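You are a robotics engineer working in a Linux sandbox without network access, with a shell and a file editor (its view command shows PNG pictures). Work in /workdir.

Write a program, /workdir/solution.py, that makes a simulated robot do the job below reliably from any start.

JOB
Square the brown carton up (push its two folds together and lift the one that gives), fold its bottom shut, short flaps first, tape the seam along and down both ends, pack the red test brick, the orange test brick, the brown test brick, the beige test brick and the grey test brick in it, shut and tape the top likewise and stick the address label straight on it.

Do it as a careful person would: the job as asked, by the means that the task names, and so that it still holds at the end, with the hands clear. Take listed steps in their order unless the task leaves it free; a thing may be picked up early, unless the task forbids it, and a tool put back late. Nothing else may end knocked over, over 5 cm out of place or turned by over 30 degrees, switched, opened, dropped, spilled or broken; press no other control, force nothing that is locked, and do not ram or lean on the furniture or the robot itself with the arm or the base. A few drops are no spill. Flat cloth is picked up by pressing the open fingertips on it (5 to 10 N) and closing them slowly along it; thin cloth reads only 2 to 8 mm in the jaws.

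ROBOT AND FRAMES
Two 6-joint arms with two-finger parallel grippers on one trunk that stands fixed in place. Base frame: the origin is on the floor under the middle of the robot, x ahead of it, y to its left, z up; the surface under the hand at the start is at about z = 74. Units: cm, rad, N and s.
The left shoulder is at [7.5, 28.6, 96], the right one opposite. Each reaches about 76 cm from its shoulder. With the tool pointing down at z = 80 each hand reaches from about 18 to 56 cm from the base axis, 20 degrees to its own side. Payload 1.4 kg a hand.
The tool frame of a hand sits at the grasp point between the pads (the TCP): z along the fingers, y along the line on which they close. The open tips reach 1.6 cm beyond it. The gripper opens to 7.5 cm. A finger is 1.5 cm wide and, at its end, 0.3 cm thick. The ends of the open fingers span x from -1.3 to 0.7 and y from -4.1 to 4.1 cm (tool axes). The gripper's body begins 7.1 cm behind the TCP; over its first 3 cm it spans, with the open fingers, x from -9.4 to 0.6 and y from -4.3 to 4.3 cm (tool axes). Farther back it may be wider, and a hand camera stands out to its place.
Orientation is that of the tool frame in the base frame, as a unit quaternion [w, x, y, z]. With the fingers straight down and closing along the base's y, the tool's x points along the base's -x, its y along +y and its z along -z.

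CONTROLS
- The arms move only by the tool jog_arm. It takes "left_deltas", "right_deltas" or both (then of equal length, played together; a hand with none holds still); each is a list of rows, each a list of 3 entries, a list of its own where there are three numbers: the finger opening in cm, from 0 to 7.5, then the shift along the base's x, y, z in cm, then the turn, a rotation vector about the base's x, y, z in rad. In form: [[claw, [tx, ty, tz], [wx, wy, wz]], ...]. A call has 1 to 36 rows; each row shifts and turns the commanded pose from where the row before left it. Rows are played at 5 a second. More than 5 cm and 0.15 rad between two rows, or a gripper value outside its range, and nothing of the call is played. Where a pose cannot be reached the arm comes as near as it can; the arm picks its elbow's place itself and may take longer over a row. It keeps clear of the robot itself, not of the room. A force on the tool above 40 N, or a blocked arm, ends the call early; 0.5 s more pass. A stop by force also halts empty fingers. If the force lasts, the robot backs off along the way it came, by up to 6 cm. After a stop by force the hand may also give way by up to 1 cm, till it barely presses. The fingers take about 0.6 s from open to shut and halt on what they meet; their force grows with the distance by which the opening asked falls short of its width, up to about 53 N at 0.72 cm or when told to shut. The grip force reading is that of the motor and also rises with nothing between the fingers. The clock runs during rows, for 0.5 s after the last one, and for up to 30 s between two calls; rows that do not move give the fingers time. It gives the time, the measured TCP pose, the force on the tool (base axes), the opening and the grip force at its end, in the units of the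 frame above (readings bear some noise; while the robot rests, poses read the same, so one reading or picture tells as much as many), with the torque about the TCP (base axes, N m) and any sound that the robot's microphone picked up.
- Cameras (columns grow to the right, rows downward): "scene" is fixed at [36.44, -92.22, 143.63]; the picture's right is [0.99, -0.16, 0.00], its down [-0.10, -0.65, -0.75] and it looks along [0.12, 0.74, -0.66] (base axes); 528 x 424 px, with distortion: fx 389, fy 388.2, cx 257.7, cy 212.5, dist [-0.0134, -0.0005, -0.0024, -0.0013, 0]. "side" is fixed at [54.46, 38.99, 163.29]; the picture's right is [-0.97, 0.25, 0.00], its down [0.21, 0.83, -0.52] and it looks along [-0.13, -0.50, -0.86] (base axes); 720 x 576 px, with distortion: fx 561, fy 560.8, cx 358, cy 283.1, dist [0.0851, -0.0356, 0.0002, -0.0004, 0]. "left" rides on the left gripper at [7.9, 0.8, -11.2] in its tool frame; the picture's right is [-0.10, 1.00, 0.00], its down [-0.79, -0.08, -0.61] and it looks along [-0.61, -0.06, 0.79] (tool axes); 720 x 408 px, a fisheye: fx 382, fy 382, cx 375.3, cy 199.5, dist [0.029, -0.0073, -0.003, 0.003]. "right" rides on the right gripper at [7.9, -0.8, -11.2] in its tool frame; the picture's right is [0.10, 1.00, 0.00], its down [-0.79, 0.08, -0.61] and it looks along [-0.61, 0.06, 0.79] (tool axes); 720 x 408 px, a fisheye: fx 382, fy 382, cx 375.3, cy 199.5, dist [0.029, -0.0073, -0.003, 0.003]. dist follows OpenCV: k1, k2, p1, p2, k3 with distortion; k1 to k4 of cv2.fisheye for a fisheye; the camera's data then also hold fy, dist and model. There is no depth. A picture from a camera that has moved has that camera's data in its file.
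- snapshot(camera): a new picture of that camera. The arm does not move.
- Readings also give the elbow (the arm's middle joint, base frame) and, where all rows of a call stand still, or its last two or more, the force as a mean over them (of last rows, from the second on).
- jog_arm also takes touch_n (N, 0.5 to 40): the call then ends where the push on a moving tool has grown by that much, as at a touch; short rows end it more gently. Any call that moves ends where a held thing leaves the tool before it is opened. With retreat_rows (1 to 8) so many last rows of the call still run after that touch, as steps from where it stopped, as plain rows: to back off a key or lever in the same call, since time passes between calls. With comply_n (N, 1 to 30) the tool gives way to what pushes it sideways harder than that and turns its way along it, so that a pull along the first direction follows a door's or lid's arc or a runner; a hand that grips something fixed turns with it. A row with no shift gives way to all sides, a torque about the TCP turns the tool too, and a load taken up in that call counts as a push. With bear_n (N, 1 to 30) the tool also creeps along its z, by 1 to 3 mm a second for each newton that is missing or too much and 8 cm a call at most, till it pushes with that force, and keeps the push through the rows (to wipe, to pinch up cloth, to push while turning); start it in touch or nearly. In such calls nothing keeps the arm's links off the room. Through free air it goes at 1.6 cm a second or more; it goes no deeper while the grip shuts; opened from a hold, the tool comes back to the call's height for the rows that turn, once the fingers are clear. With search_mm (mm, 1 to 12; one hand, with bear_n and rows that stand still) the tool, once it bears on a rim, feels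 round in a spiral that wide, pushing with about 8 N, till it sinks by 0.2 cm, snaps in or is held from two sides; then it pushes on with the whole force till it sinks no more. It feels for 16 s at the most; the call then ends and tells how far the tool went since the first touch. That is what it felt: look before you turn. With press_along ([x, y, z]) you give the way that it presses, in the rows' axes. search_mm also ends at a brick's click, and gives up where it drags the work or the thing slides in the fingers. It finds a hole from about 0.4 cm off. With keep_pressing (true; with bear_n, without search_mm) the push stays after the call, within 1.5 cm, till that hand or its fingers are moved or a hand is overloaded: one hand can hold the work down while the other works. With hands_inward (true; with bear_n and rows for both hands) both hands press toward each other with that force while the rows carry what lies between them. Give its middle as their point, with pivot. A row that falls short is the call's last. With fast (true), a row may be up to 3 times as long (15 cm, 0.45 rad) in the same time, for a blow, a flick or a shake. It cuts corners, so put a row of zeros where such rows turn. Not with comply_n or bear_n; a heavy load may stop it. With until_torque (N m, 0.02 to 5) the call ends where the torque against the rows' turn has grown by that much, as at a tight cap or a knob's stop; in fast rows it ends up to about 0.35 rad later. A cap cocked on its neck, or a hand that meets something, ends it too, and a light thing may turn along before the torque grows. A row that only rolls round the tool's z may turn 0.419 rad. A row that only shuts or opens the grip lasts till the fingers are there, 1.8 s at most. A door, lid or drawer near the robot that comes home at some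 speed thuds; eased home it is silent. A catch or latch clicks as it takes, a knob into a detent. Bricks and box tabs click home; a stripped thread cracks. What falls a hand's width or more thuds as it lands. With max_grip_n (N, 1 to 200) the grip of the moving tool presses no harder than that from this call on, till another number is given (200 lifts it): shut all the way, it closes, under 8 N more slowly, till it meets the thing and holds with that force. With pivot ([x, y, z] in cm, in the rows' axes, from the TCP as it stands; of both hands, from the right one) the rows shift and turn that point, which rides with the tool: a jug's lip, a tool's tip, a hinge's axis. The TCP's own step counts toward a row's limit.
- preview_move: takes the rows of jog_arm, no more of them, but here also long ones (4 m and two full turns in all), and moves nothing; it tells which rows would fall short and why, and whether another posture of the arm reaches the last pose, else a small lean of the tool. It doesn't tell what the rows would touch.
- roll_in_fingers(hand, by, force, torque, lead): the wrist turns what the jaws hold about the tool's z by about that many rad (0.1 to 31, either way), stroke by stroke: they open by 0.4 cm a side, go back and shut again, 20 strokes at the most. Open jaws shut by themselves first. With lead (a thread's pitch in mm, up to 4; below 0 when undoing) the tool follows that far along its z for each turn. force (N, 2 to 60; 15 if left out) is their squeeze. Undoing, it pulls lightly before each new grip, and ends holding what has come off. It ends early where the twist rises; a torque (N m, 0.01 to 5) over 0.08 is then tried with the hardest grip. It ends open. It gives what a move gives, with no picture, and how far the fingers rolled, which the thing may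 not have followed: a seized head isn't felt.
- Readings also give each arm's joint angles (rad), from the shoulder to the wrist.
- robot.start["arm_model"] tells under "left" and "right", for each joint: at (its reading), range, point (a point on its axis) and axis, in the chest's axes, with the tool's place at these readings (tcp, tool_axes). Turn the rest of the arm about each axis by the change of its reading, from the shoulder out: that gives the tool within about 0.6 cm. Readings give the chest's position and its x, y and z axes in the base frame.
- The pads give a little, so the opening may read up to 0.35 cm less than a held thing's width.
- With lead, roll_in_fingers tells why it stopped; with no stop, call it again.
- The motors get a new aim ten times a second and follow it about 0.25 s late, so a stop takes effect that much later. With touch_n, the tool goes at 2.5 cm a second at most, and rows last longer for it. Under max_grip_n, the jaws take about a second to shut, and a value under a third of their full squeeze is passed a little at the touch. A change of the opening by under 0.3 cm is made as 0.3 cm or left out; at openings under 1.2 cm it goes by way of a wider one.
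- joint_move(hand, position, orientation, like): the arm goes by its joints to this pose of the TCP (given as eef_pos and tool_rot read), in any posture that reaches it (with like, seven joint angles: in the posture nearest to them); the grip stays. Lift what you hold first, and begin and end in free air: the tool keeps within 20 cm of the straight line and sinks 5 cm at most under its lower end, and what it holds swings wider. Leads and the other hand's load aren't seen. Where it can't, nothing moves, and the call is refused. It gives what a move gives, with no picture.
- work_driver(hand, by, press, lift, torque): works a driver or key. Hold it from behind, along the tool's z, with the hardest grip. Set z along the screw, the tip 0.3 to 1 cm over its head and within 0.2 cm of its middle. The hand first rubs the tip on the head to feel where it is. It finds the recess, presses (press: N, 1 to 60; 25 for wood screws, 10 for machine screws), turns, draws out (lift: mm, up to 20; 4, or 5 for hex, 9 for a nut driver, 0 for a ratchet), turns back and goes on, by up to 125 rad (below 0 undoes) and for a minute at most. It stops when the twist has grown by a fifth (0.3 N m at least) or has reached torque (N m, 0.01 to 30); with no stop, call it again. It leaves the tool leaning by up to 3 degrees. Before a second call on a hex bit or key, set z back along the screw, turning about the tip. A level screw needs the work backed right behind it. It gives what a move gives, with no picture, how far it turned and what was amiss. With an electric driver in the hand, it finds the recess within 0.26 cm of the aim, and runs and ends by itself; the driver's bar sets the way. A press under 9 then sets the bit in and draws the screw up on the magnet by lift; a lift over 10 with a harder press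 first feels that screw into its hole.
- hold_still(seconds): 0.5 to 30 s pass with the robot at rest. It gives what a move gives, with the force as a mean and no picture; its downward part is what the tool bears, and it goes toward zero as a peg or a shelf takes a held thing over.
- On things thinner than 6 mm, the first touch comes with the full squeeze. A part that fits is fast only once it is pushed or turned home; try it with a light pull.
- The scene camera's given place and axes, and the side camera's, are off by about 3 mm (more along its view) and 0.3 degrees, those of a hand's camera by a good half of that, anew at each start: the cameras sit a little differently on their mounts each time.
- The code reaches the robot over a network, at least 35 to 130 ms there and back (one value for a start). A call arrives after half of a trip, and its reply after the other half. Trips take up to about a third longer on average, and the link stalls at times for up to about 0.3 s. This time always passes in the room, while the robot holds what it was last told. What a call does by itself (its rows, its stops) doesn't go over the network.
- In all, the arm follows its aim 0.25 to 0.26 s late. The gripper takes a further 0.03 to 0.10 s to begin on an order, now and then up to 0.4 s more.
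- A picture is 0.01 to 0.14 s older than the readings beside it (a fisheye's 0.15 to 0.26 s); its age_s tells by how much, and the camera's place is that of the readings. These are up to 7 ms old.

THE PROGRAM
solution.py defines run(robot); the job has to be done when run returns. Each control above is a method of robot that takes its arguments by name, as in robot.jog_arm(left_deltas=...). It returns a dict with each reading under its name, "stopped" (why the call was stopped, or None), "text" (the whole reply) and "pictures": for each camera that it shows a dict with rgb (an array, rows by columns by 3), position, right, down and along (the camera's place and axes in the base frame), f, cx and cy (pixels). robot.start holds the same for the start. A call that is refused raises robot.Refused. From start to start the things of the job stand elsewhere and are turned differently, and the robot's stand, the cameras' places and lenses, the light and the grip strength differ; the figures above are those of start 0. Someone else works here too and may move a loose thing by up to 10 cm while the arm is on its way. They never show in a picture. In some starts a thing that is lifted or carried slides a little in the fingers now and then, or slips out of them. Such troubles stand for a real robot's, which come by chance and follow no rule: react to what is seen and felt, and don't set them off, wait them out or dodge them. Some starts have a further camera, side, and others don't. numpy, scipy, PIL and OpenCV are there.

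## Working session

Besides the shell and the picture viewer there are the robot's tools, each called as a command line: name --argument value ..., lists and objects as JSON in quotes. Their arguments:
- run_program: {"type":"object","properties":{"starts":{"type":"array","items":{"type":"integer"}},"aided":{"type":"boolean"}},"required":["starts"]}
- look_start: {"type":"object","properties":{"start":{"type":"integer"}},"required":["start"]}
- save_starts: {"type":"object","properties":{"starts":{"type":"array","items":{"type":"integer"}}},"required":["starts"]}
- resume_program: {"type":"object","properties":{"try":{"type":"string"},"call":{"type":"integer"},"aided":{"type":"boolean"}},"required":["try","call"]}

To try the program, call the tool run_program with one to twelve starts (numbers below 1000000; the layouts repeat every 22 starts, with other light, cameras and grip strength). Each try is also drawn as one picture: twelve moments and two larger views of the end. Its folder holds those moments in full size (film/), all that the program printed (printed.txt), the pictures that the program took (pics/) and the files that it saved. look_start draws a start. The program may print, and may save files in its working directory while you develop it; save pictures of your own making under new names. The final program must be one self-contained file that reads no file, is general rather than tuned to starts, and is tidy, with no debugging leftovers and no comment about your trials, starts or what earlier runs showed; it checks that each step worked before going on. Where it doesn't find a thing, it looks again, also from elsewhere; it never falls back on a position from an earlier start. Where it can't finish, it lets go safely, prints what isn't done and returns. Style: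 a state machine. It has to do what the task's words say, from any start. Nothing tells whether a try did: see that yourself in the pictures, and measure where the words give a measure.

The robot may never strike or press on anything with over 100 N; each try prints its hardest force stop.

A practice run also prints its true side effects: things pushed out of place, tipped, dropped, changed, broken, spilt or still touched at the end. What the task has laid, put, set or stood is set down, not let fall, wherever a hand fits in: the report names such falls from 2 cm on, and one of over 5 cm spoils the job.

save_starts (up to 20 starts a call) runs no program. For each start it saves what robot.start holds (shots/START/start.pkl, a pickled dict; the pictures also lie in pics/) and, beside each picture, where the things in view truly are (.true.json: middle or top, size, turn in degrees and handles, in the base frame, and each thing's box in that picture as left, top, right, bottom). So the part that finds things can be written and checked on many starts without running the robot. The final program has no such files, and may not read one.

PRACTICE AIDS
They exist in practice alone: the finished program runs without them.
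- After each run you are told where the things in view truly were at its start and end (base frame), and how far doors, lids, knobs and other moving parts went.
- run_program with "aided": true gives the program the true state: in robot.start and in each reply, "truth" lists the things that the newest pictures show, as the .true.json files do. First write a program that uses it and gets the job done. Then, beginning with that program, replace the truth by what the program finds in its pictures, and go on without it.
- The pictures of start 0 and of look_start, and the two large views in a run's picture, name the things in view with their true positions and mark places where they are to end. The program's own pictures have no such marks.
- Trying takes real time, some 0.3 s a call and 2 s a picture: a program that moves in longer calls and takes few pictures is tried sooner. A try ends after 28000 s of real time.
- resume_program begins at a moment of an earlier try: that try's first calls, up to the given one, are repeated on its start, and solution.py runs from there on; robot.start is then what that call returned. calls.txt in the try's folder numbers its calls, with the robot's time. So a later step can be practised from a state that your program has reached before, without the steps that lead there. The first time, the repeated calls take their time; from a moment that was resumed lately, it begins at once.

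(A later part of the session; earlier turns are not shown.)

```bash
cd /workdir && cat src/g_square.py src/h_flaps.py
```

```text
SEAM = 28  # the carton's turn at the work place, at which both hands reach all along its seam
VIEW_CARTON = {"left": Pose((37, 4, 105), heading(-75, 42)), "right": Pose((30, -50, 103), heading(30, 46))}
FOLD_LIMIT = 135


def standing(upright, place, flaps):
    return Thing(partial(standing_shape, upright), (*place, 90 if upright else 85, *flaps), (1 if upright else 8, 15, 15, 15, 15), hinges=[4, 5, 6, 7])


def at_left_fold(place, gap=0.0, height=0.0, push=0.0, down=0.0, tilt=27):
    """The command that sets the closed left fingertips on the table by the flat carton's left fold."""
    R = turn(X, -tilt) @ turn(Y, -15) @ frame(-Z, -X)
    return ARMS["left"].lean(place * tip(R, (-1, 12.3 + gap, height)), place.R @ vec(0, -push, -down))


def at_right_fold(place, claw, angle, push=0.0, down=0.0, gap=0.0, rise=0.0):
    """The command that holds the right fold at an angle: against the closed fingers, or between the open ones."""
    R = turn(X, 14 if claw else -3) @ turn(Y, -32) @ frame(-Z, -X)
    point = vec(-1, -12.2 - gap - (0 if claw else 0.4), rise - np.interp(angle, (2, 10, 30), (0.3, 0.6, 1.5))) + 17 * (turn(X, -angle) @ -Y)
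    return ARMS["right"].lean(place * tip(R, point + claw / 2 * R[:, 1]), place.R @ vec(0, push, -down), place(point))


class Squaring(Gun):
    """From the flat carton to one that stands square and bottom up at the work place."""

    def squaring_room(self, numbers):
        """Above 0 where the carton can be squared up, and 1 or more where there is room and reach to spare."""
        place = on_table(numbers)
        folded = body_points(tube_shape((*numbers[:3], FOLD_LIMIT)))
        hand = arm_balls("left", at_left_fold(place, gap=1.5), 0)
        room = clearance(np.vstack([folded, hand]), self.obstacles())
        reach = min(ARMS["left"].margin(at_left_fold(place, 1, push=15, down=10)),
                    ARMS["right"].margin(*(at_right_fold(place, *state) for state in ((0, 10, 21), (OPEN, 30, 0, 0, 1), (OPEN, 80, 0, 0, 2, 6)))))
        return min((room - 1.5) / 2.5, (reach - 3) / 14, (place((0, 12, 0))[0] - 35.5) / 2.5)

    def squaring_place(self):
        """The nearest good place for squaring the carton up, at the turn that it has."""
        x, y, yaw = self.carton.numbers[:3]
        if self.squaring_room((x, y, yaw)) > 0.3:
            return vec(x, y, yaw)
        return max((vec(a, b, yaw) for a in range(38, 52, 2) for b in range(-38, -12, 2)),
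                   key=lambda p: min(self.squaring_room(p), 1) - 0.01 * math.hypot(p[0] - x, p[1] - y) - 0.025 * max(46 - p[0], 0))

    def work_place(self):
        """Where the carton stands while it is folded, taped and packed."""
        for y in range(-26, -38, -1):
            if clearance(body_points(carton(level((44.5, y, TABLE + WALL), SEAM), SPREAD, SHUT)), self.obstacles()) > 4.5:
                break
        return vec(44.5, y, SEAM)

    def clear_gun(self):
        """Moves the gun out of the way of the carton and the hands."""
        room = Block(on_table(self.squaring_place()) * Pose(-11 * Y), (29, 46, 40))
        lying = Block(on_table(self.carton.numbers) * Pose(-8.5 * Y), (28, 43, 40))
        self.move_gun(next((p for p in PARKING if clearance(body_points(gun_shape(p)), [room, lying]) > 0.5), PARKING[-1]))

    def slide_carton(self):
        """Slides the flat carton under the open fingertips of the right hand to where it can be squared up."""
        rig, arm, goal = self.rig, ARMS["right"], self.squaring_place()
        if np.allclose(goal, self.carton.numbers[:3]):
            return
        self.carton = Thing(flat_shape, self.carton.numbers[:3])
        tool = tip(heading(0, 62), (0, -8.5, 1.0))
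        if not self.approach("right", self.carton, lambda: on_table(self.carton.numbers, 9) * tool, OPEN):
            raise Setback("the carton was not where it had been", "seek_carton")
        start, end = on_table(self.carton.numbers), on_table(goal) * Pose(-1.3 * X)
        routes = [[start, start.shifted(start.R @ vec(back, -right, 0)), end] for back, right in ((0, 0.5), (0, 3), (0, 7), (-4, 3))]

        def room(route):
            steps = [a.towards(b, t) for a, b in zip(route, route[1:]) for t in (0.4, 0.7, 1)]
            points = np.vstack([body_points(flat_shape((*s.p[:2], yaw_of(s)))) for s in steps])
            return min(clearance(points, self.obstacles() + blocks_of(self.gun.parts())), 1.5)

        route = max(routes, key=room)
        self.note("route %.1f to %s" % (room(route), goal))
        rig.move(right=[(start * tool).shifted(2 * Z), arm.lean(start * tool, -7 * Z)], speed=1.2, rest=2)
        rig.move(right=[arm.lean(b * tool, 4 * unit(b.p - a.p) - 7 * Z) for a, b in zip(route, route[1:])], speed=1.2, rest=3)
        rig.move(right=[rig.pose("right").shifted(-0.5 * Z), (end * tool).shifted(12 * Z)], speed=2, rest=2)
        self.carton.numbers[:3] = goal
        if not self.look(self.carton, "right", "scene"):
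            raise Setback("the carton was not seen after sliding it", "seek_carton")
        if self.squaring_room(self.carton.numbers) < min(0, self.squaring_room(goal)) - 0.2 - 0.3 * self.tries:
            raise Setback("the carton did not slide to its place")

    def face_folds(self):
        """Takes the open hands over the two folds of the lying carton and finds it afresh. Gives the angle between its walls."""
        self.carton = tube = Thing(tube_shape, np.r_[self.carton.numbers, 2][:4], (20,), hinges=[3])
        for _ in range(3):
            place, opened = on_table(tube.numbers), tube.numbers[3]
            ready = {"left": at_left_fold(place, 3 + opened / 20, 9), "right": at_right_fold(place, OPEN, opened + 6, gap=1, rise=7)}
            for hand in HANDS:
                self.travel(hand, ready[hand], OPEN)
            self.rig.settle(**ready)
            if not self.look(tube, *HANDS, count=60):
                break
            if place.gap(on_table(tube.numbers))[0] < 2 and abs(tube.numbers[3] - opened) < 15:
                return tube.numbers[3]
        raise Setback("the carton was not where it had been", "seek_carton")

    def set_left_at_fold(self):
        place = on_table(self.carton.numbers)
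        self.rig.move(left=[at_left_fold(place, 1.2, 4), at_left_fold(place, 0.9, 1.5)], claws={"left": 0}, speed=1.2)
        self.rig.move(left=at_left_fold(place, 0.8, down=3), speed=0.4)

    def press_folds(self, claw, *steps, speed=0.8):
        """Each step is the right fold's angle and the forces, inward and downward, on it. Gives the gap between the hands."""
        rig, place, tilt = self.rig, on_table(self.carton.numbers), (27, 22, 32)[self.tries % 3]
        if not rig.move(left=[at_left_fold(place, 0.8, 0, 0.72 * push, 6 + push / 5, tilt) for _, push, _ in steps],
                        right=[at_right_fold(place * Pose(1.1 * Y), claw, *step) for step in steps], speed=speed, rest=2):
            raise Setback("the hands were stopped at the folds")
        self.note("th %d" % steps[-1][0])
        return (rig.pose("left")(TIP) - rig.pose("right")(TIP)) @ place.R[:, 1]

    def open_carton(self):
        """Pushes the two folds together and lifts the right one, which gives, so far that it does not lie flat again."""
        rig, opened = self.rig, self.face_folds()
        if opened > 16:
            return
        if self.squaring_room(self.carton.numbers) < -0.9 and self.visits["slide_carton"] < 4:
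            raise Setback("the carton has been moved", "slide_carton")
        place = on_table(self.carton.numbers)
        self.set_left_at_fold()
        rig.move(right=[at_right_fold(place, 0, opened, gap=1.5, rise=rise) for rise in (4, 1.3)], claws={"right": 0}, speed=1.2)
        rig.move(right=at_right_fold(place, 0, opened, gap=1.2), speed=0.4)
        flat = self.press_folds(0, (opened, 0, 0), (opened, 6, 0), speed=0.6)
        force = 22 if opened < 6 else 12
        closer = flat - self.press_folds(0, (opened + 7, 6, 0), (opened + 10, force, 0), (opened + 16, force - 2.5, 0), (34, 10, 0), (42, 6, 0))
        self.note("closer %.1f" % closer)
        if not 2.5 < closer < 7:
            self.press_folds(0, (opened, 5, 0), (opened, 0, 0))
            raise Setback("the carton did not open")
        self.press_folds(0, (52, 5, 0), (64, 4, 0), (77, 4, 1), speed=1.2)
        self.press_folds(0, (70, 0, 0), (50, 0, 0), (35, 0, 0), speed=1.8)
        rig.move(right=[at_right_fold(place, 0, 30, gap=2.5), at_right_fold(place, 0, 30, gap=2, rise=6)], left=at_left_fold(place, 1.5, 1), speed=2)
        self.carton.numbers[3] = 22

    def square(self):
        """Hooks the right fold and takes it far past square, from where the tube springs back to square."""
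        rig, opened = self.rig, self.face_folds()
        if opened < 10:
            raise Setback("the carton lies flat", "open_carton")
        place = on_table(self.carton.numbers)
        self.set_left_at_fold()
        rig.move(right=at_right_fold(place, OPEN, opened, gap=1), speed=1.5)
        steps = ((opened, 2, 0), (35, 3, 0), (45, 5, 0), (60, 5, 0), (70, 5, 2), (80, 4, 6), (90, 4, 10))
        self.press_folds(OPEN, *(step for step in steps if step[0] >= min(opened, 90)))
        place = place * Pose(1.1 * Y)
        rig.move(left=[at_left_fold(place, 2, 3, tilt=35), at_left_fold(place, 4, 7, tilt=35), at_left_fold(place, 13, 13)])
        rig.move(left=VIEW_CARTON["left"].shifted(10 * Y - 6 * Z), claws={"left": OPEN})
        rig.move(right=[at_right_fold(place, OPEN, a, 2, down) for a, down in ((105, 10), (120, 9), (FOLD_LIMIT, 8))], speed=1, rest=4)
        self.note("over")
        rig.move(right=[at_right_fold(place, OPEN, a, rise=rise) for a, rise in ((128, 1), (112, 2), (98, 2.5), (90, 7))], speed=1.5, rest=4)
        self.carton.numbers[3] = 85
        if not self.look(self.carton, "left", "scene", count=60):
            raise Setback("the carton was not seen after squaring it", "seek_carton")
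        self.note("rest %s" % self.carton.numbers)
        if self.carton.numbers[3] < 78:
            raise Setback("the carton does not stay square")

    def tip_up(self, depth, bend):
        """Pinches the upper flap of the lying carton and stands the carton on its far end at the work place.

        depth is how far that end lies from the middle of the walls; the flap ends bent in by bend degrees."""
        rig, landing = self.rig, on_table(self.work_place()) * Pose((2 - WIDTH / 2, 0, 0))

        def path(side, skew, along, dip):
            start, poses = on_table(self.carton.numbers) * Pose(depth * X), []
            for part, angle, bent, lift in ((0, 0, -dip, 0), (0.1, 20, -dip / 2, 2), (0.6, 40, -8, 2.5), (1, 55, -7, 2),
                                            (1, 68, 0.1 * bend, 0.3), (1, 80, 0.6 * bend, -0.6), (1, 90, bend, -0.7)):
                walls = start.towards(landing, part).shifted(lift * Z) * Pose(R=turn(Y, angle)) * Pose((-depth, 0, WIDTH / 2))
                flap = walls * Pose((-WALL / 2, 0, LONG), turn(Y, -bent))
                poses.append(flap * Pose((-6.4, along, 0), turn(Z, skew) @ frame(X, side * Y)))
            level_with_flap = poses[0].shifted((TABLE + WIDTH + 0.2 - poses[0].p[2]) * Z)
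            return [level_with_flap * Pose(-5 * Z), level_with_flap, *poses]

        def merit(way):
            side, skew, along, dip = way
            poses = path(*way)
            margin = ARMS["right"].margin(*poses)
            margin = ease("right", *poses[:4]) if margin > 5 else margin
            return min(margin, 11) - abs(skew) / 12 - abs(along) / 3 - dip / 6

        way = max(((side, side * skew, along, dip) for side in (1, -1) for skew in (12, 0, -15, -30) for along in (-5, 0, 5) for dip in (15, 22, 29)), key=merit)
        self.note("way %d %d %d %d" % way + " %.0f" % ease("right", *path(*way)))
        if not self.approach("right", self.carton, lambda: path(*way)[0].shifted(4 * Z), OPEN, cameras=("left", "scene")):
            raise Setback("the carton was not where it had been", "seek_carton")
        ahead, inside, grip, *swing = path(*way)
        rig.move(right=[ahead, inside], speed=1.5)
        rig.move(right=grip.shifted(-0.3 * Z), speed=1, claws={"right": 0}, rest=3)
        self.note("pinched %.2f" % rig.width("right"))
        if rig.width("right") < 0.12:
            rig.move(right=ahead, claws={"right": OPEN})
            raise Setback("the flap is not in the fingers")
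        rig.move(right=swing, speed=1.2, spin=4, rest=2)
        self.note("stood")
        rig.move(right=rig.pose("right"), speed=0.7)
        rig.grip("right", 5)
        rig.move(right=(swing[-1] * Pose(-5 * Z)).turned(turn(landing.R[:, 1], -15)).shifted(2 * Z), speed=2)

    def stand_up(self):
        self.tip_up(WALL / 2 + FLAP, 16)
        self.carton = standing(False, self.work_place(), SPREAD)
        self.inspect()

    def inspect(self):
        """Finds the standing carton's place and its flaps' angles."""
        for hand in reversed(HANDS):
            self.travel(hand, VIEW_CARTON[hand], OPEN)
        self.rig.wait(0.5)
        if not self.look(self.carton, "scene", *HANDS, count=100):
            raise Setback("the carton does not stand at the work place", "seek_carton")
        self.note("inspected")


def on_flap(out, angle, radius, lift=0.0):
    """A point over a flap's outer face and that face's normal, in the carton's frame.

    out is the way that the flap's wall faces; angle is 0 for an open flap and 90 for a shut one."""
    hinge = LONG * out if out[0] else SHORT * out - 0.4 * Z
    fold = turn(np.cross(out, Z), angle)
    return hinge + fold @ (radius * Z + lift * out), fold @ out


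class Folding(Squaring):
    """Folding the upper flaps of the standing carton."""

    @property
    def box(self):
        return rim(self.upright, self.carton.numbers)

    def at(self, hand, R, point, force=(0, 0, 0)):
        """The command that holds the fingertips at a point of the carton, pushing with a force."""
        return ARMS[hand].lean(self.box * tip(R, point), self.box.R @ vec(*force))

    def bearing(self, force):
        """The command with which the left hand bears on the carton with a force, or as much of it as the soft arm allows."""
        force = self.box.R @ vec(*force)
        reach = self.rest.gap(ARMS["left"].lean(self.rest, force))[0]
        return ARMS["left"].lean(self.rest, force * min(1.0, 8.4 / max(reach, 1e-6)))

    def bear_down(self, pose, push):
        """Presses the left fingertips down at a pose, from the height at which they are read to be."""
        self.rest = pose.shifted((self.rig.pose("left")(TIP) - pose(TIP)) * Z)
        return self.rig.move(left=self.bearing((0, 0, -push)), speed=1, rest=2)

    def ready(self, claws, **poses):
        """Takes the hands to their poses by the standing carton, poses(), and makes sure that it has not been moved."""
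        before = self.box
        for hand, pose in poses.items():
            self.travel(hand, pose, claws[hand])
        self.rig.settle(**poses)
        if not self.look(self.carton, "scene", *poses, count=60):
            raise Setback("the carton was not where it had been", "seek_carton")
        distance, angle = before.gap(self.box)
        if distance > 2 or angle > 7:
            raise Setback("the carton has been moved", "seek_carton")

    def poke(self, hand, side, angle, push=0.0, lift=0.5):
        """The closed fingertips on the short flap at the left (side 1) or the right (side -1)."""
        point, normal = on_flap(side * Y, angle, 6.5, lift)
        if hand == "left":
            R = heading(-88, 24, -X)
        elif side < 0:
            R = plumb(np.interp(angle, [0, 90, 148], [32, 18, 10]), np.interp(angle, [0, 90, 148], [5, -16, -20]))
        else:
            R = plumb(np.interp(angle, [40, 90, 148], [25, 18, 10]), np.interp(angle, [40, 90, 148], [-18, -5, 8]))
        return self.at(hand, R, point, -push * normal)

    def short_flaps(self):
        """Folds both short flaps in together, then each in turn far past shut, so that they stay down."""
        rig, deepest = self.rig, 132 if self.upright else 147
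        _, at_left, _, at_right = np.minimum(self.carton.numbers[4:], 40)
        self.ready({"left": 0, "right": 0}, right=self.poke("right", -1, at_right, lift=4), left=self.poke("left", 1, at_left, lift=4))
        sweep = [(a, f) for a, f in ((-10, 0), (0, 0), (15, 3), (30, 4), (50, 4), (70, 4), (88, 3)) if a > min(at_left, at_right) - 8]
        rig.move(left=[self.poke("left", 1, a, f) for a, f in sweep], right=[self.poke("right", -1, a, f) for a, f in sweep], speed=1)
        self.note("both")
        rig.move(right=[self.poke("right", -1, a, 4) for a in (110, 125, deepest)], speed=1)
        rig.wait(8)
        self.note("right over")
        rig.move(right=[self.poke("right", -1, a) for a in (120, 90, 65)], left=[self.poke("left", 1, a) for a in (70, 45, 25)], speed=1.5)
        back = self.at("left", heading(-88, 24, -X), (0, LENGTH / 2 + 0.5, -3))
        rig.move(left=[self.poke("left", 1, 0, lift=4), back.shifted(2 * self.box.R[:, 1]), back])
        rig.move(right=[self.poke("right", 1, 40, lift=5), self.poke("right", 1, 40)])
        rig.move(right=[self.poke("right", 1, a, 4) for a in (65, 90, 110, 125, deepest)], speed=1)
        rig.wait(8)
        self.note("left over")
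        rig.move(right=[self.poke("right", 1, a) for a in (120, 90, 65)], speed=1.5)
        rig.move(right=rig.aim["right"].shifted(9 * Z), left=back.shifted(6 * self.box.R[:, 1] + 5 * Z))
        self.carton.numbers[[5, 7]] = self.carton.expected[[5, 7]] = 82
        self.inspect()
        if self.carton.numbers[[5, 7]].min() < 70:
            raise Setback("the short flaps do not stay down")

    def on_near(self, across, height, dip, force=(0, 0, 0)):
        return self.at("right", heading(12, dip), (across, -3, height), force)

    def on_far(self, angle, roll, opening=0.0, radius=7.0, force=(0, 0, 0), along=8.0, dip=20):
        """The left hand with its far finger on the far flap, rolled with it by so much."""
        rolled = turn(-Y, roll)
        point = on_flap(X, angle, radius, 0.17)[0] + along * Y - rolled @ X * max(opening, 0.35) / 2
        return self.at("left", rolled @ heading(-90, dip), point, force)

    def long_flaps(self):
        """The left hand pinches the far flap, the right pushes the near one down, and the left folds its own and holds both."""
        rig, far = self.rig, min(self.carton.numbers[4], 55)
        self.ready({"left": OPEN, "right": 0}, right=self.on_near(-13, 8, 45), left=self.on_far(far, far, along=16))
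        rig.move(left=self.on_far(far, far), right=self.on_near(-12, 7.3, 45), speed=1.5)
        rig.move(left=self.on_far(far, far, force=(0, 0, -1)), claws={"left": 0}, rest=3)
        self.note("pinched %.2f" % rig.width("left"))
        if rig.width("left") < 0.12:
            raise Setback("the far flap is not in the fingers", "seek_carton")
        upright = far if far > 25 else 0
        rig.move(left=self.on_far(upright, upright, force=(0, 0, -1)), speed=1, rest=2)
        held = rig.pose("left").inv() * self.box

        def follow():
            pinch = (self.box * held.inv())(TIP)
            box = self.box.turned(turn(Z, wrap(yaw_of(rig.pose("left") * held) - yaw_of(self.box))), pinch)
            self.carton.numbers[:3] = *(box.p + rig.pose("left")(TIP) - pinch)[:2], yaw_of(box)
            self.note("follow %s" % self.carton.numbers[:3].round(1))

        def push(*steps):
            firm = upright == 0
            rig.move(right=[self.on_near(across, height, dip, (ahead * firm, 0, -down)) for across, height, dip, ahead, down in steps],
                     left=[self.on_far(upright, upright, force=(-ahead * firm, 0, -1)) for *_, ahead, _ in steps], speed=1, rest=2)

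        push((-9, 7.3, 45, 2, 0), (-5.5, 6.5, 45, 6, 2), (-3, 4, 50, 4, 5))
        follow()
        push((-3, 0.3, 55, 0, 8))
        follow()
        rig.move(left=[self.on_far(a, a + 6, force=(0, 0, -1)) for a in (20, 40, 60, 72) if a > upright], speed=1, spin=5, rest=15)
        self.note("far 72")
        rig.move(left=[self.on_far(a, a, force=(0, 0, -1)) for a in (58, 45)], speed=1, spin=5)
        rig.play({"left": [(self.on_far(45, roll, w, 7.5, (-1, 0, -1)), w) for roll, w in zip(np.linspace(45, 0, 10), np.linspace(1.5, 6, 10))]})
        self.note("opened")
        for angle, dip, force, w in ((45, 24, 0, 6), (60, 30, 4, 5), (75, 36, 5, 4), (90, 42, 6, 4)):
            normal = on_flap(X, angle, 0)[1]
            rig.move(left=self.on_far(angle, 0, w, 7, -force * normal, 6, dip).shifted(0.6 * Z), claws={"left": w}, speed=1)
        for _ in range(2):
            self.bear_down(self.box * tip(heading(-90, 42), (0, 6, 0)), 11)
        self.note("pressed")
        rig.move(right=[self.on_near(-5, 6, 50), self.on_near(-10, 10, 50).shifted(-8 * Y)])
        self.carton.numbers[3:] = self.carton.expected[3:] = 90
        self.travel("right", VIEW_CARTON["right"], OPEN)
        if not self.look(self.carton, "scene", *HANDS, count=60) or self.carton.numbers[[4, 6]].min() < 80:
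            raise Setback("the long flaps are not shut", "seek_carton")
```

```bash
cd /workdir && cat src/i_tape.py src/z_job.py dev/harness.py dev/common.py
```

```text
TAIL = 5.8  # how far the roller goes down each end wall
END = LENGTH / 2 + ROLLER


def held_gun(hand, grip, numbers):
    """The gun in the hand, shifted and turned there by six numbers."""
    return [(hand * nudge(numbers) * grip.inv() * pose, part) for pose, part in GUN]


class Taping(Folding):
    """Taping the seam from the right end wall to the left one, while the left hand holds the carton."""

    def stage_gun(self):
        """Lays the gun where the grip for taping is within reach."""
        if self.reach(WORK, self.gun.numbers) < 4:
            room = blocks_of(self.carton.parts())
            self.move_gun(next((p for p in PARKING[:2] if clearance(body_points(gun_shape(p)), room) > 9), PARKING[1]))

    def gun_at(self, along, height, slope):
        """The gun with its roller at a point over the seam; slope is the handle's, 90 when upright."""
        nose = -(turn(X, slope) @ Y)
        return self.box * Pose((0, along, height), np.column_stack([nose, np.cross(-X, nose), -X]))

    def roller(self, along, height, slope, force=(0, 0)):
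        """The command with which the roller presses there, along the seam and upward."""
        gun, arm = self.gun_at(along, height, slope), ARMS["right"]
        return arm.lean(arm.lean(gun * self.gun_grip, self.box.R @ vec(0, *force), gun.p), GUN_WEIGHT * Z, gun(BALANCE))

    def roller_place(self):
        return (self.box.inv() * self.rig.pose("right") * self.gun_grip.inv()).p

    def fit_gun(self):
        """Finds how the gun truly sits in the hand."""
        gun = Thing(partial(held_gun, self.rig.pose("right"), self.gun_grip), np.zeros(6), (0.8, 0.4, 0.5, 2, 4, 2))
        self.eyes.fit([gun], self.eyes.shoot("scene", *HANDS), (2.0, 1.5, 1.0, 0.6, 0.4), others=self.carton.parts())
        self.note("gun fit %s %d/%d" % (gun.numbers, gun.matched, gun.seen))
        if gun.sure(30):
            self.gun_grip = self.gun_grip * nudge(gun.numbers).inv()

    def tape(self):
        rig = self.rig

        def roll(*steps, left=None, speed=0.5):
            hands = {"left": [self.bearing(force) for force in left]} if left else {}
            ran = rig.move(right=[self.roller(*step) for step in steps], **hands, speed=speed, spin=3, rest=2)
            self.note("roll %s -> %s F%s" % (np.round(steps[-1][:3], 1), self.roller_place().round(1), (self.box.R.T @ rig.force("right")).round()), ["scene"])
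            self.check_gun()
            if not ran:
                raise Setback("the taping was stopped")

        def on_edge(side, angle, slope, push):
            """The roller on the upper edge at one end; angle is 0 on the top and 90 on the wall."""
            _, *normal = turn(X, -side * angle) @ Z
            return (*(vec(side * LENGTH / 2, 0.17) + ROLLER * vec(*normal)), slope, -push * vec(*normal))

        def hold(height, force=(0, 0, 0)):
            return self.at("left", heading(-130, 27 if self.upright else 17), (6.3, 6, height), force)

        self.take_gun(WORK)
        self.travel("right", self.roller(-END - 5, 2, 95))
        rig.settle(right=self.gun_at(-END - 5, 2, 95) * self.gun_grip)
        self.fit_gun()
        roll((-END - 2, -TAIL, 105), speed=1.5)
        roll((-END, -TAIL, 105), (-END, -TAIL, 105, (4, 0)), left=[(0, 0, -11), (0, -3, -11)])
        roll((-END, 0, 105, (4, 1)))
        roll(on_edge(-1, 60, 100, 4), on_edge(-1, 30, 92, 5), on_edge(-1, 0, 85, 7), left=[(0, -2.5, -11), (0, -1.5, -11), (0, 0, -11)])
        roll((-3, 1.37, 80, (1, -9)), speed=0.6)
        rig.move(left=[self.at("left", heading(-90, 38), (0, 5, 2)), hold(3)], speed=1.5)
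        rig.move(left=[hold(0.6), hold(0.6, (0, 0, -3))], claws={"left": 0}, speed=1)
        self.bear_down(hold(0.6), 9)
        roll((4, 1.37, 60, (1, -9)), (10.5, 1.37, 42, (1, -7)), speed=0.6)
        roll(on_edge(1, 0, 40, 3))
        roll(on_edge(1, 45, 40, 2), (END, -0.8, 40, (-1, 0)))
        roll((END, -0.8, 40, (-4, 0)), left=[(0, 3, -9)])
        roll((END, -TAIL, 40, (-4, -1)), speed=0.4)
        roll((END + 0.3, -TAIL, 40), left=[(0, 0, -3)])
        rig.move(left=[hold(5), self.at("left", heading(-110, 20), (14, 26, 12)), Pose((44, 22, 100), heading(-70, 25))], claws={"left": OPEN})
        for slope in (55, 65, 72):
            roll((END + 0.3, -TAIL, slope), speed=1)
        roll((END + 6, -TAIL, 72), speed=0.7)
        roll((END + 6, 8, 65), speed=2)
        self.note("cut", ["left"])
        self.lay_gun(self.gun.numbers)


class Job(Taping):
    """The state machine. A state that works out leads to the one that it returns, or else to the next in NEXT."""

    NEXT = {"survey": "clear_gun", "clear_gun": "slide_carton", "slide_carton": "open_carton", "open_carton": "square",
            "square": "stand_up", "stand_up": "stage_gun", "stage_gun": "short_flaps", "short_flaps": "long_flaps",
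            "long_flaps": "tape", "tape": "done"}
    MOST_VISITS = 7

    def back_off(self):
        """Takes the load off the hands and draws empty ones back from whatever they are at."""
        rig = self.rig
        for hand in HANDS:
            pose = rig.pose(hand)
            if self.loads[hand] or (rig.aim[hand].gap(pose)[0] < 1.5 and clearance(self.balls(hand, pose), self.surroundings()) > 2):
                continue
            rig.move(**{hand: pose}, speed=1.5, claws={hand: max(rig.claw[hand], 2.5)})
            rig.move(**{hand: (pose * Pose(-4 * Z)).shifted(3 * Z)}, speed=1.5)

    def seek_gun(self):
        """Looks for the gun all over its side of the table, then goes back to the step that needed it."""
        self.travel("right", VIEWS[0][1].shifted(vec(0, -4, 2) + self.tries * vec(4, -3, 1)), OPEN)
        self.rig.wait(0.5)
        found = self.find_gun(self.eyes.shoot(*self.eyes.fixed, "right"), 180)
        if not found:
            raise Setback("the tape gun was not found")
        self.gun = found
        return self.broken_off

    def seek_carton(self):
        """Finds where the carton is and which way up, and picks the step that goes on from there."""
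        for hand in HANDS:
            self.travel(hand, VIEW_CARTON[hand].shifted(vec(-2, 0, 2) * (1 + self.tries)), OPEN)
        self.rig.wait(0.5)
        shots, here = self.eyes.shoot(*self.eyes.errors), self.carton.numbers[:3]
        guesses = [Thing(tube_shape, (*here, angle), (20,), hinges=[3]) for angle in (2, 40, 85)]
        guesses += [standing(False, here, (0, angle, 0, angle)) for angle in (0, 82) if self.visits["stand_up"]]
        found = [thing for thing in guesses if self.eyes.refind(thing, shots, 100, wide=15)]
        if not found:
            raise Setback("the carton was not found")
        self.carton = max(found, key=lambda thing: thing.matched ** 2 / thing.seen)
        if self.carton.shape is not tube_shape:
            return "stage_gun"
        angle = self.carton.numbers[3]
        return "slide_carton" if angle < 8 else "square" if angle < 78 else "stand_up"

    def work(self, state="survey"):
        while state != "done":
            self.visits[state] += 1
            if self.visits[state] > self.MOST_VISITS:
                return state
            self.note("== %s t%.0f" % (state, self.rig.last["time"]), plain=True)
            self.tries = self.failures[state]
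            try:
                state = getattr(self, state)() or self.NEXT[state]
            except Setback as setback:
                print(f"{state}: {setback}")
                self.failures[state] += 1
                if not state.startswith("seek"):
                    self.broken_off = state
                state = setback.state or state
                self.back_off()
            if self.note("next", state=state): return state
        return state


# ---------------------------------------------------------------- dev harness
import pickle as _pk, os as _os, glob as _glob, time as _time, sys as _sys
np.set_printoptions(precision=2, suppress=True, linewidth=200)
_LOG = open('log.txt', 'w', buffering=1)
_print = print
def print(*a, **k): _print(*a, **k, file=_LOG)
_STD = ('time:', 'left_', 'right_', 'chest ', 'right joints', 'left joints', 'taken')


class Spy:
    def __init__(self, robot):
        self._r = robot; self.start = robot.start; self.Refused = robot.Refused; self.n = 0; self.truth = robot.start.get('truth'); self.verbose = True; self.hist = []; self.rig = None; self.extra = {}

    def __getattr__(self, name):
        f = getattr(self._r, name)

        def call(**kw):
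            self.flush()
            r = f(**kw)
            self.n += 1
            if r.get('truth') is not None: self.truth = r['truth']
            self.pending = self.n
            if name not in ('snapshot', 'preview_move'):
                notes = [l for l in r['text'].split('\n') if l.strip() and not l.startswith(_STD)]
                if self.verbose or notes or r['stopped']:
                    hs = [h for h in HANDS if h + '_deltas' in kw or kw.get('hand') == h] or HANDS
                    print('#%d t%.0f %s' % (self.n, r['time'], name[:3]), ' | '.join('%s p%s F%s w%.2f' % (h[0], np.round(r[h + '_eef_pos'], 1), np.round(r.get(h + '_mean force', r[h + '_wrist_force']), 0), r[h + '_grip_width']) for h in hs), ' // '.join(notes).replace('the force on the tool changed by as much as was asked','TOUCH').replace("; the commanded pose now lies on the row's line, as far along as the tool got",' (aim on line)')[:400])
            elif name == 'preview_move':
                print('#%d preview' % self.n, r['text'][:500])
            return r
        return call

    pending = None
    snap = staticmethod(lambda: None)

    def flush(self):
        if self.pending and self.rig is not None:
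            n = self.pending; self.pending = None; self.snap()
            self.saved[n] = _pk.dumps(dict(aim={h: (self.rig.aim[h].p, self.rig.aim[h].R) for h in HANDS}, sent={h: (self.rig.sent[h].p, self.rig.sent[h].R) for h in HANDS}, drag=self.rig.drag, claw=self.rig.claw, extra=self.extra, last={k: v for k, v in self.rig.last.items() if k not in ('pictures', 'truth', 'arm_model')}))

    def dump(self):
        self.flush()
        _pk.dump((self.model, self.saved), open('ckpt.pkl', 'wb'))


def boot(robot):
    spy = Spy(robot); spy.saved = {}
    if RESUME:
        spy.model, saved = _pk.load(open('/workdir/runs/%s/ckpt.pkl' % RESUME[0], 'rb'))
        spy.n = RESUME[1]; spy.saved = {k: v for k, v in saved.items() if k <= spy.n}
        st = _pk.loads(saved[spy.n]); spy.extra = st['extra']
        rig = Rig(spy); rig.aim = {h: Pose(*st['aim'][h]) for h in HANDS}; rig.claw = st['claw']; rig.sent = {h: Pose(*st.get('sent', st['aim'])[h]) for h in HANDS}; rig.drag = st.get('drag', rig.drag)
        if 'left_eef_pos' not in rig.last: rig.last = st['last']
    else:
        spy.model = {k: robot.start[k] for k in ('arm_model', 'chest position')}
        rig = Rig(spy)
    spy.rig = rig
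    return spy, rig


def T(spy, name):
    th = spy.truth['things'] if isinstance(spy.truth, dict) else spy.truth
    return [t for t in th if t['name'] == name]


def report(spy, tag='', cams=()):
    seen = {}
    for c in cams:
        spy.snapshot(camera=c)
        for t in (spy.truth['things'] if isinstance(spy.truth, dict) else spy.truth or []): seen[t['name']] = t
    if not cams:
        for t in (spy.truth['things'] if isinstance(spy.truth, dict) else spy.truth or []): seen[t['name']] = t
    out = []
    for n, t in sorted(seen.items()):
        if 'now' in t and abs(t['now']) > 2.5 and n.split()[2:] not in (['back', 'wall'], ['right', 'wall']): out.append('%s %.0f' % (''.join(w[0] if w != 'back' else 'k' for w in n.split()[2:]), t['now']))
    for n in ('brown carton', 'red tape gun'):
        if n in seen: t = seen[n]; out.append('%s %s yaw %s tilt %s' % (n[-6:], t['centre'], t.get('yaw'), t.get('tilt')))
    print('   TRUE', tag, '; '.join(out))
    return seen


def run(robot):
    spy, rig = boot(robot)
    try:
        experiment(spy, rig)
    except Exception:
        import traceback; print('CRASH', '\n'.join(l[:200] for l in traceback.format_exc().split('\n') if not l.strip().startswith(('~', '^'))))
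    finally:
        spy.dump()


_T0 = _time.time()


def go(spy, rig, state='survey', until=(), fails=4):
    job = make_job(spy, rig); spy.stop.update(states=until, fails=fails); print('== END', job.work(state), '#%d' % spy.n); return job


def freeze(o):
    if isinstance(o, Pose): return ('@pose', o.p.copy(), o.R.copy())
    if isinstance(o, Thing): return ('@thing', freeze({k: (v.copy() if isinstance(v, np.ndarray) else v) for k, v in o.__dict__.items()}))
    if isinstance(o, partial): return ('@partial', freeze(o.func), freeze(list(o.args)))
    if callable(o): return ('@f', o.__name__)
    if isinstance(o, Counter): return Counter(o)
    if isinstance(o, dict): return {k: freeze(v) for k, v in o.items()}
    if isinstance(o, list): return [freeze(v) for v in o]
    if isinstance(o, tuple): return ('@tuple', [freeze(v) for v in o])
    if isinstance(o, Prism): return ('@prism', dict(o.__dict__))
    if isinstance(o, Block): return ('@block', freeze(o.pose), o.half * 2)
    return o


def thaw(o):
    if isinstance(o, tuple) and o and isinstance(o[0], str):
        if o[0] == '@pose': return Pose(o[1], o[2])
        if o[0] == '@thing': t = Thing.__new__(Thing); t.__dict__.update(thaw(o[1])); return t
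        if o[0] == '@partial': return partial(thaw(o[1]), *thaw(o[2]))
        if o[0] == '@tuple': return tuple(thaw(v) for v in o[1])
        if o[0] == '@block': return Block(thaw(o[1]), o[2])
        if o[0] == '@prism': p = Prism.__new__(Prism); p.__dict__.update(o[1]); return p
        if o[0] == '@f': return globals()[o[1]]
    if isinstance(o, Counter): return o
    if isinstance(o, dict): return {k: thaw(v) for k, v in o.items()}
    if isinstance(o, list): return [thaw(v) for v in o]
    return o


def make_job(spy, rig):
    spy.verbose = False
    job = Job.__new__(Job); job.robot, job.rig = spy, rig; job.eyes = eyes = Eyes.__new__(Eyes); eyes.robot, eyes.rig = spy, rig
    if 'job' in spy.extra:
        job.__dict__.update(thaw(spy.extra['job'])); eyes.fixed, eyes.errors, eyes.tints = spy.extra['eyes']
        for h in HANDS: ARMS[h].calibrate(spy.extra['arms'][h])
    else:
        Job.__init__(job, spy); job.rig = job.eyes.rig = rig; eyes = job.eyes; eyes.fixed = ['scene']; eyes.errors.pop('side', None); spy.extra['arms'] = {h: np.zeros(9) for h in HANDS}
    cal = rig.calibrate
    def calibrate(h, e): spy.extra['arms'][h] = np.array(e); cal(h, e); print('   cal', h, np.round(e, 1))
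    rig.calibrate = calibrate
    def snap(): spy.extra['job'] = freeze({k: v for k, v in job.__dict__.items() if k not in ('robot', 'rig', 'eyes', 'note', 'look')}); spy.extra['eyes'] = (eyes.fixed, eyes.errors, eyes.tints)
    spy.snap = snap
    job_stop = spy.stop = {'states': (), 'fails': 4}
    def note(tag, cams=(), quiet=False, plain=False, state=None):
        if state: return state in spy.stop['states'] or sum(job.failures.values()) - spy.fails0 >= spy.stop['fails']
        if plain: return print(tag, 'from #%d' % spy.n, 'real %.0f' % (_time.time() - _T0))
        if not quiet: report(spy, '#%d %s' % (spy.n, tag), cams)
    job.note = note; spy.fails0 = sum(job.failures.values())
    develop = eyes.develop
    def dev(name, pic):
        shot = develop(name, pic); shot.n = spy.n; return shot
    eyes.develop = dev
    refind = eyes.refind
    def ref(thing, shots, *a, **k):
        b = thing.numbers.copy(); ok = refind(thing, shots, *a, **k)
        print('   look', [(s.n, s.name) for s in shots], getattr(thing.shape, 'args', None) or thing.shape.__name__, ok, '%d/%d' % (thing.matched, thing.seen), thing.numbers.round(1), 'moved', (thing.numbers - b).round(1)[:3]); return ok
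    eyes.refind = ref
    return job


def steps(spy, job, *names):
    for n in names:
        for job.tries in range(3):
            print('== %s from #%d t%.0f' % (n, spy.n, job.rig.last['time']))
            try:
                getattr(job, n)(); break
            except Setback as e:
                print('   SETBACK', e, e.state)
                if e.state or job.tries == 2: return False
    print('== done #%d' % spy.n); return True


def show(spy, name):
    for t in T(spy, name): print('   ', {k: v for k, v in t.items() if k not in ('box',)})
```

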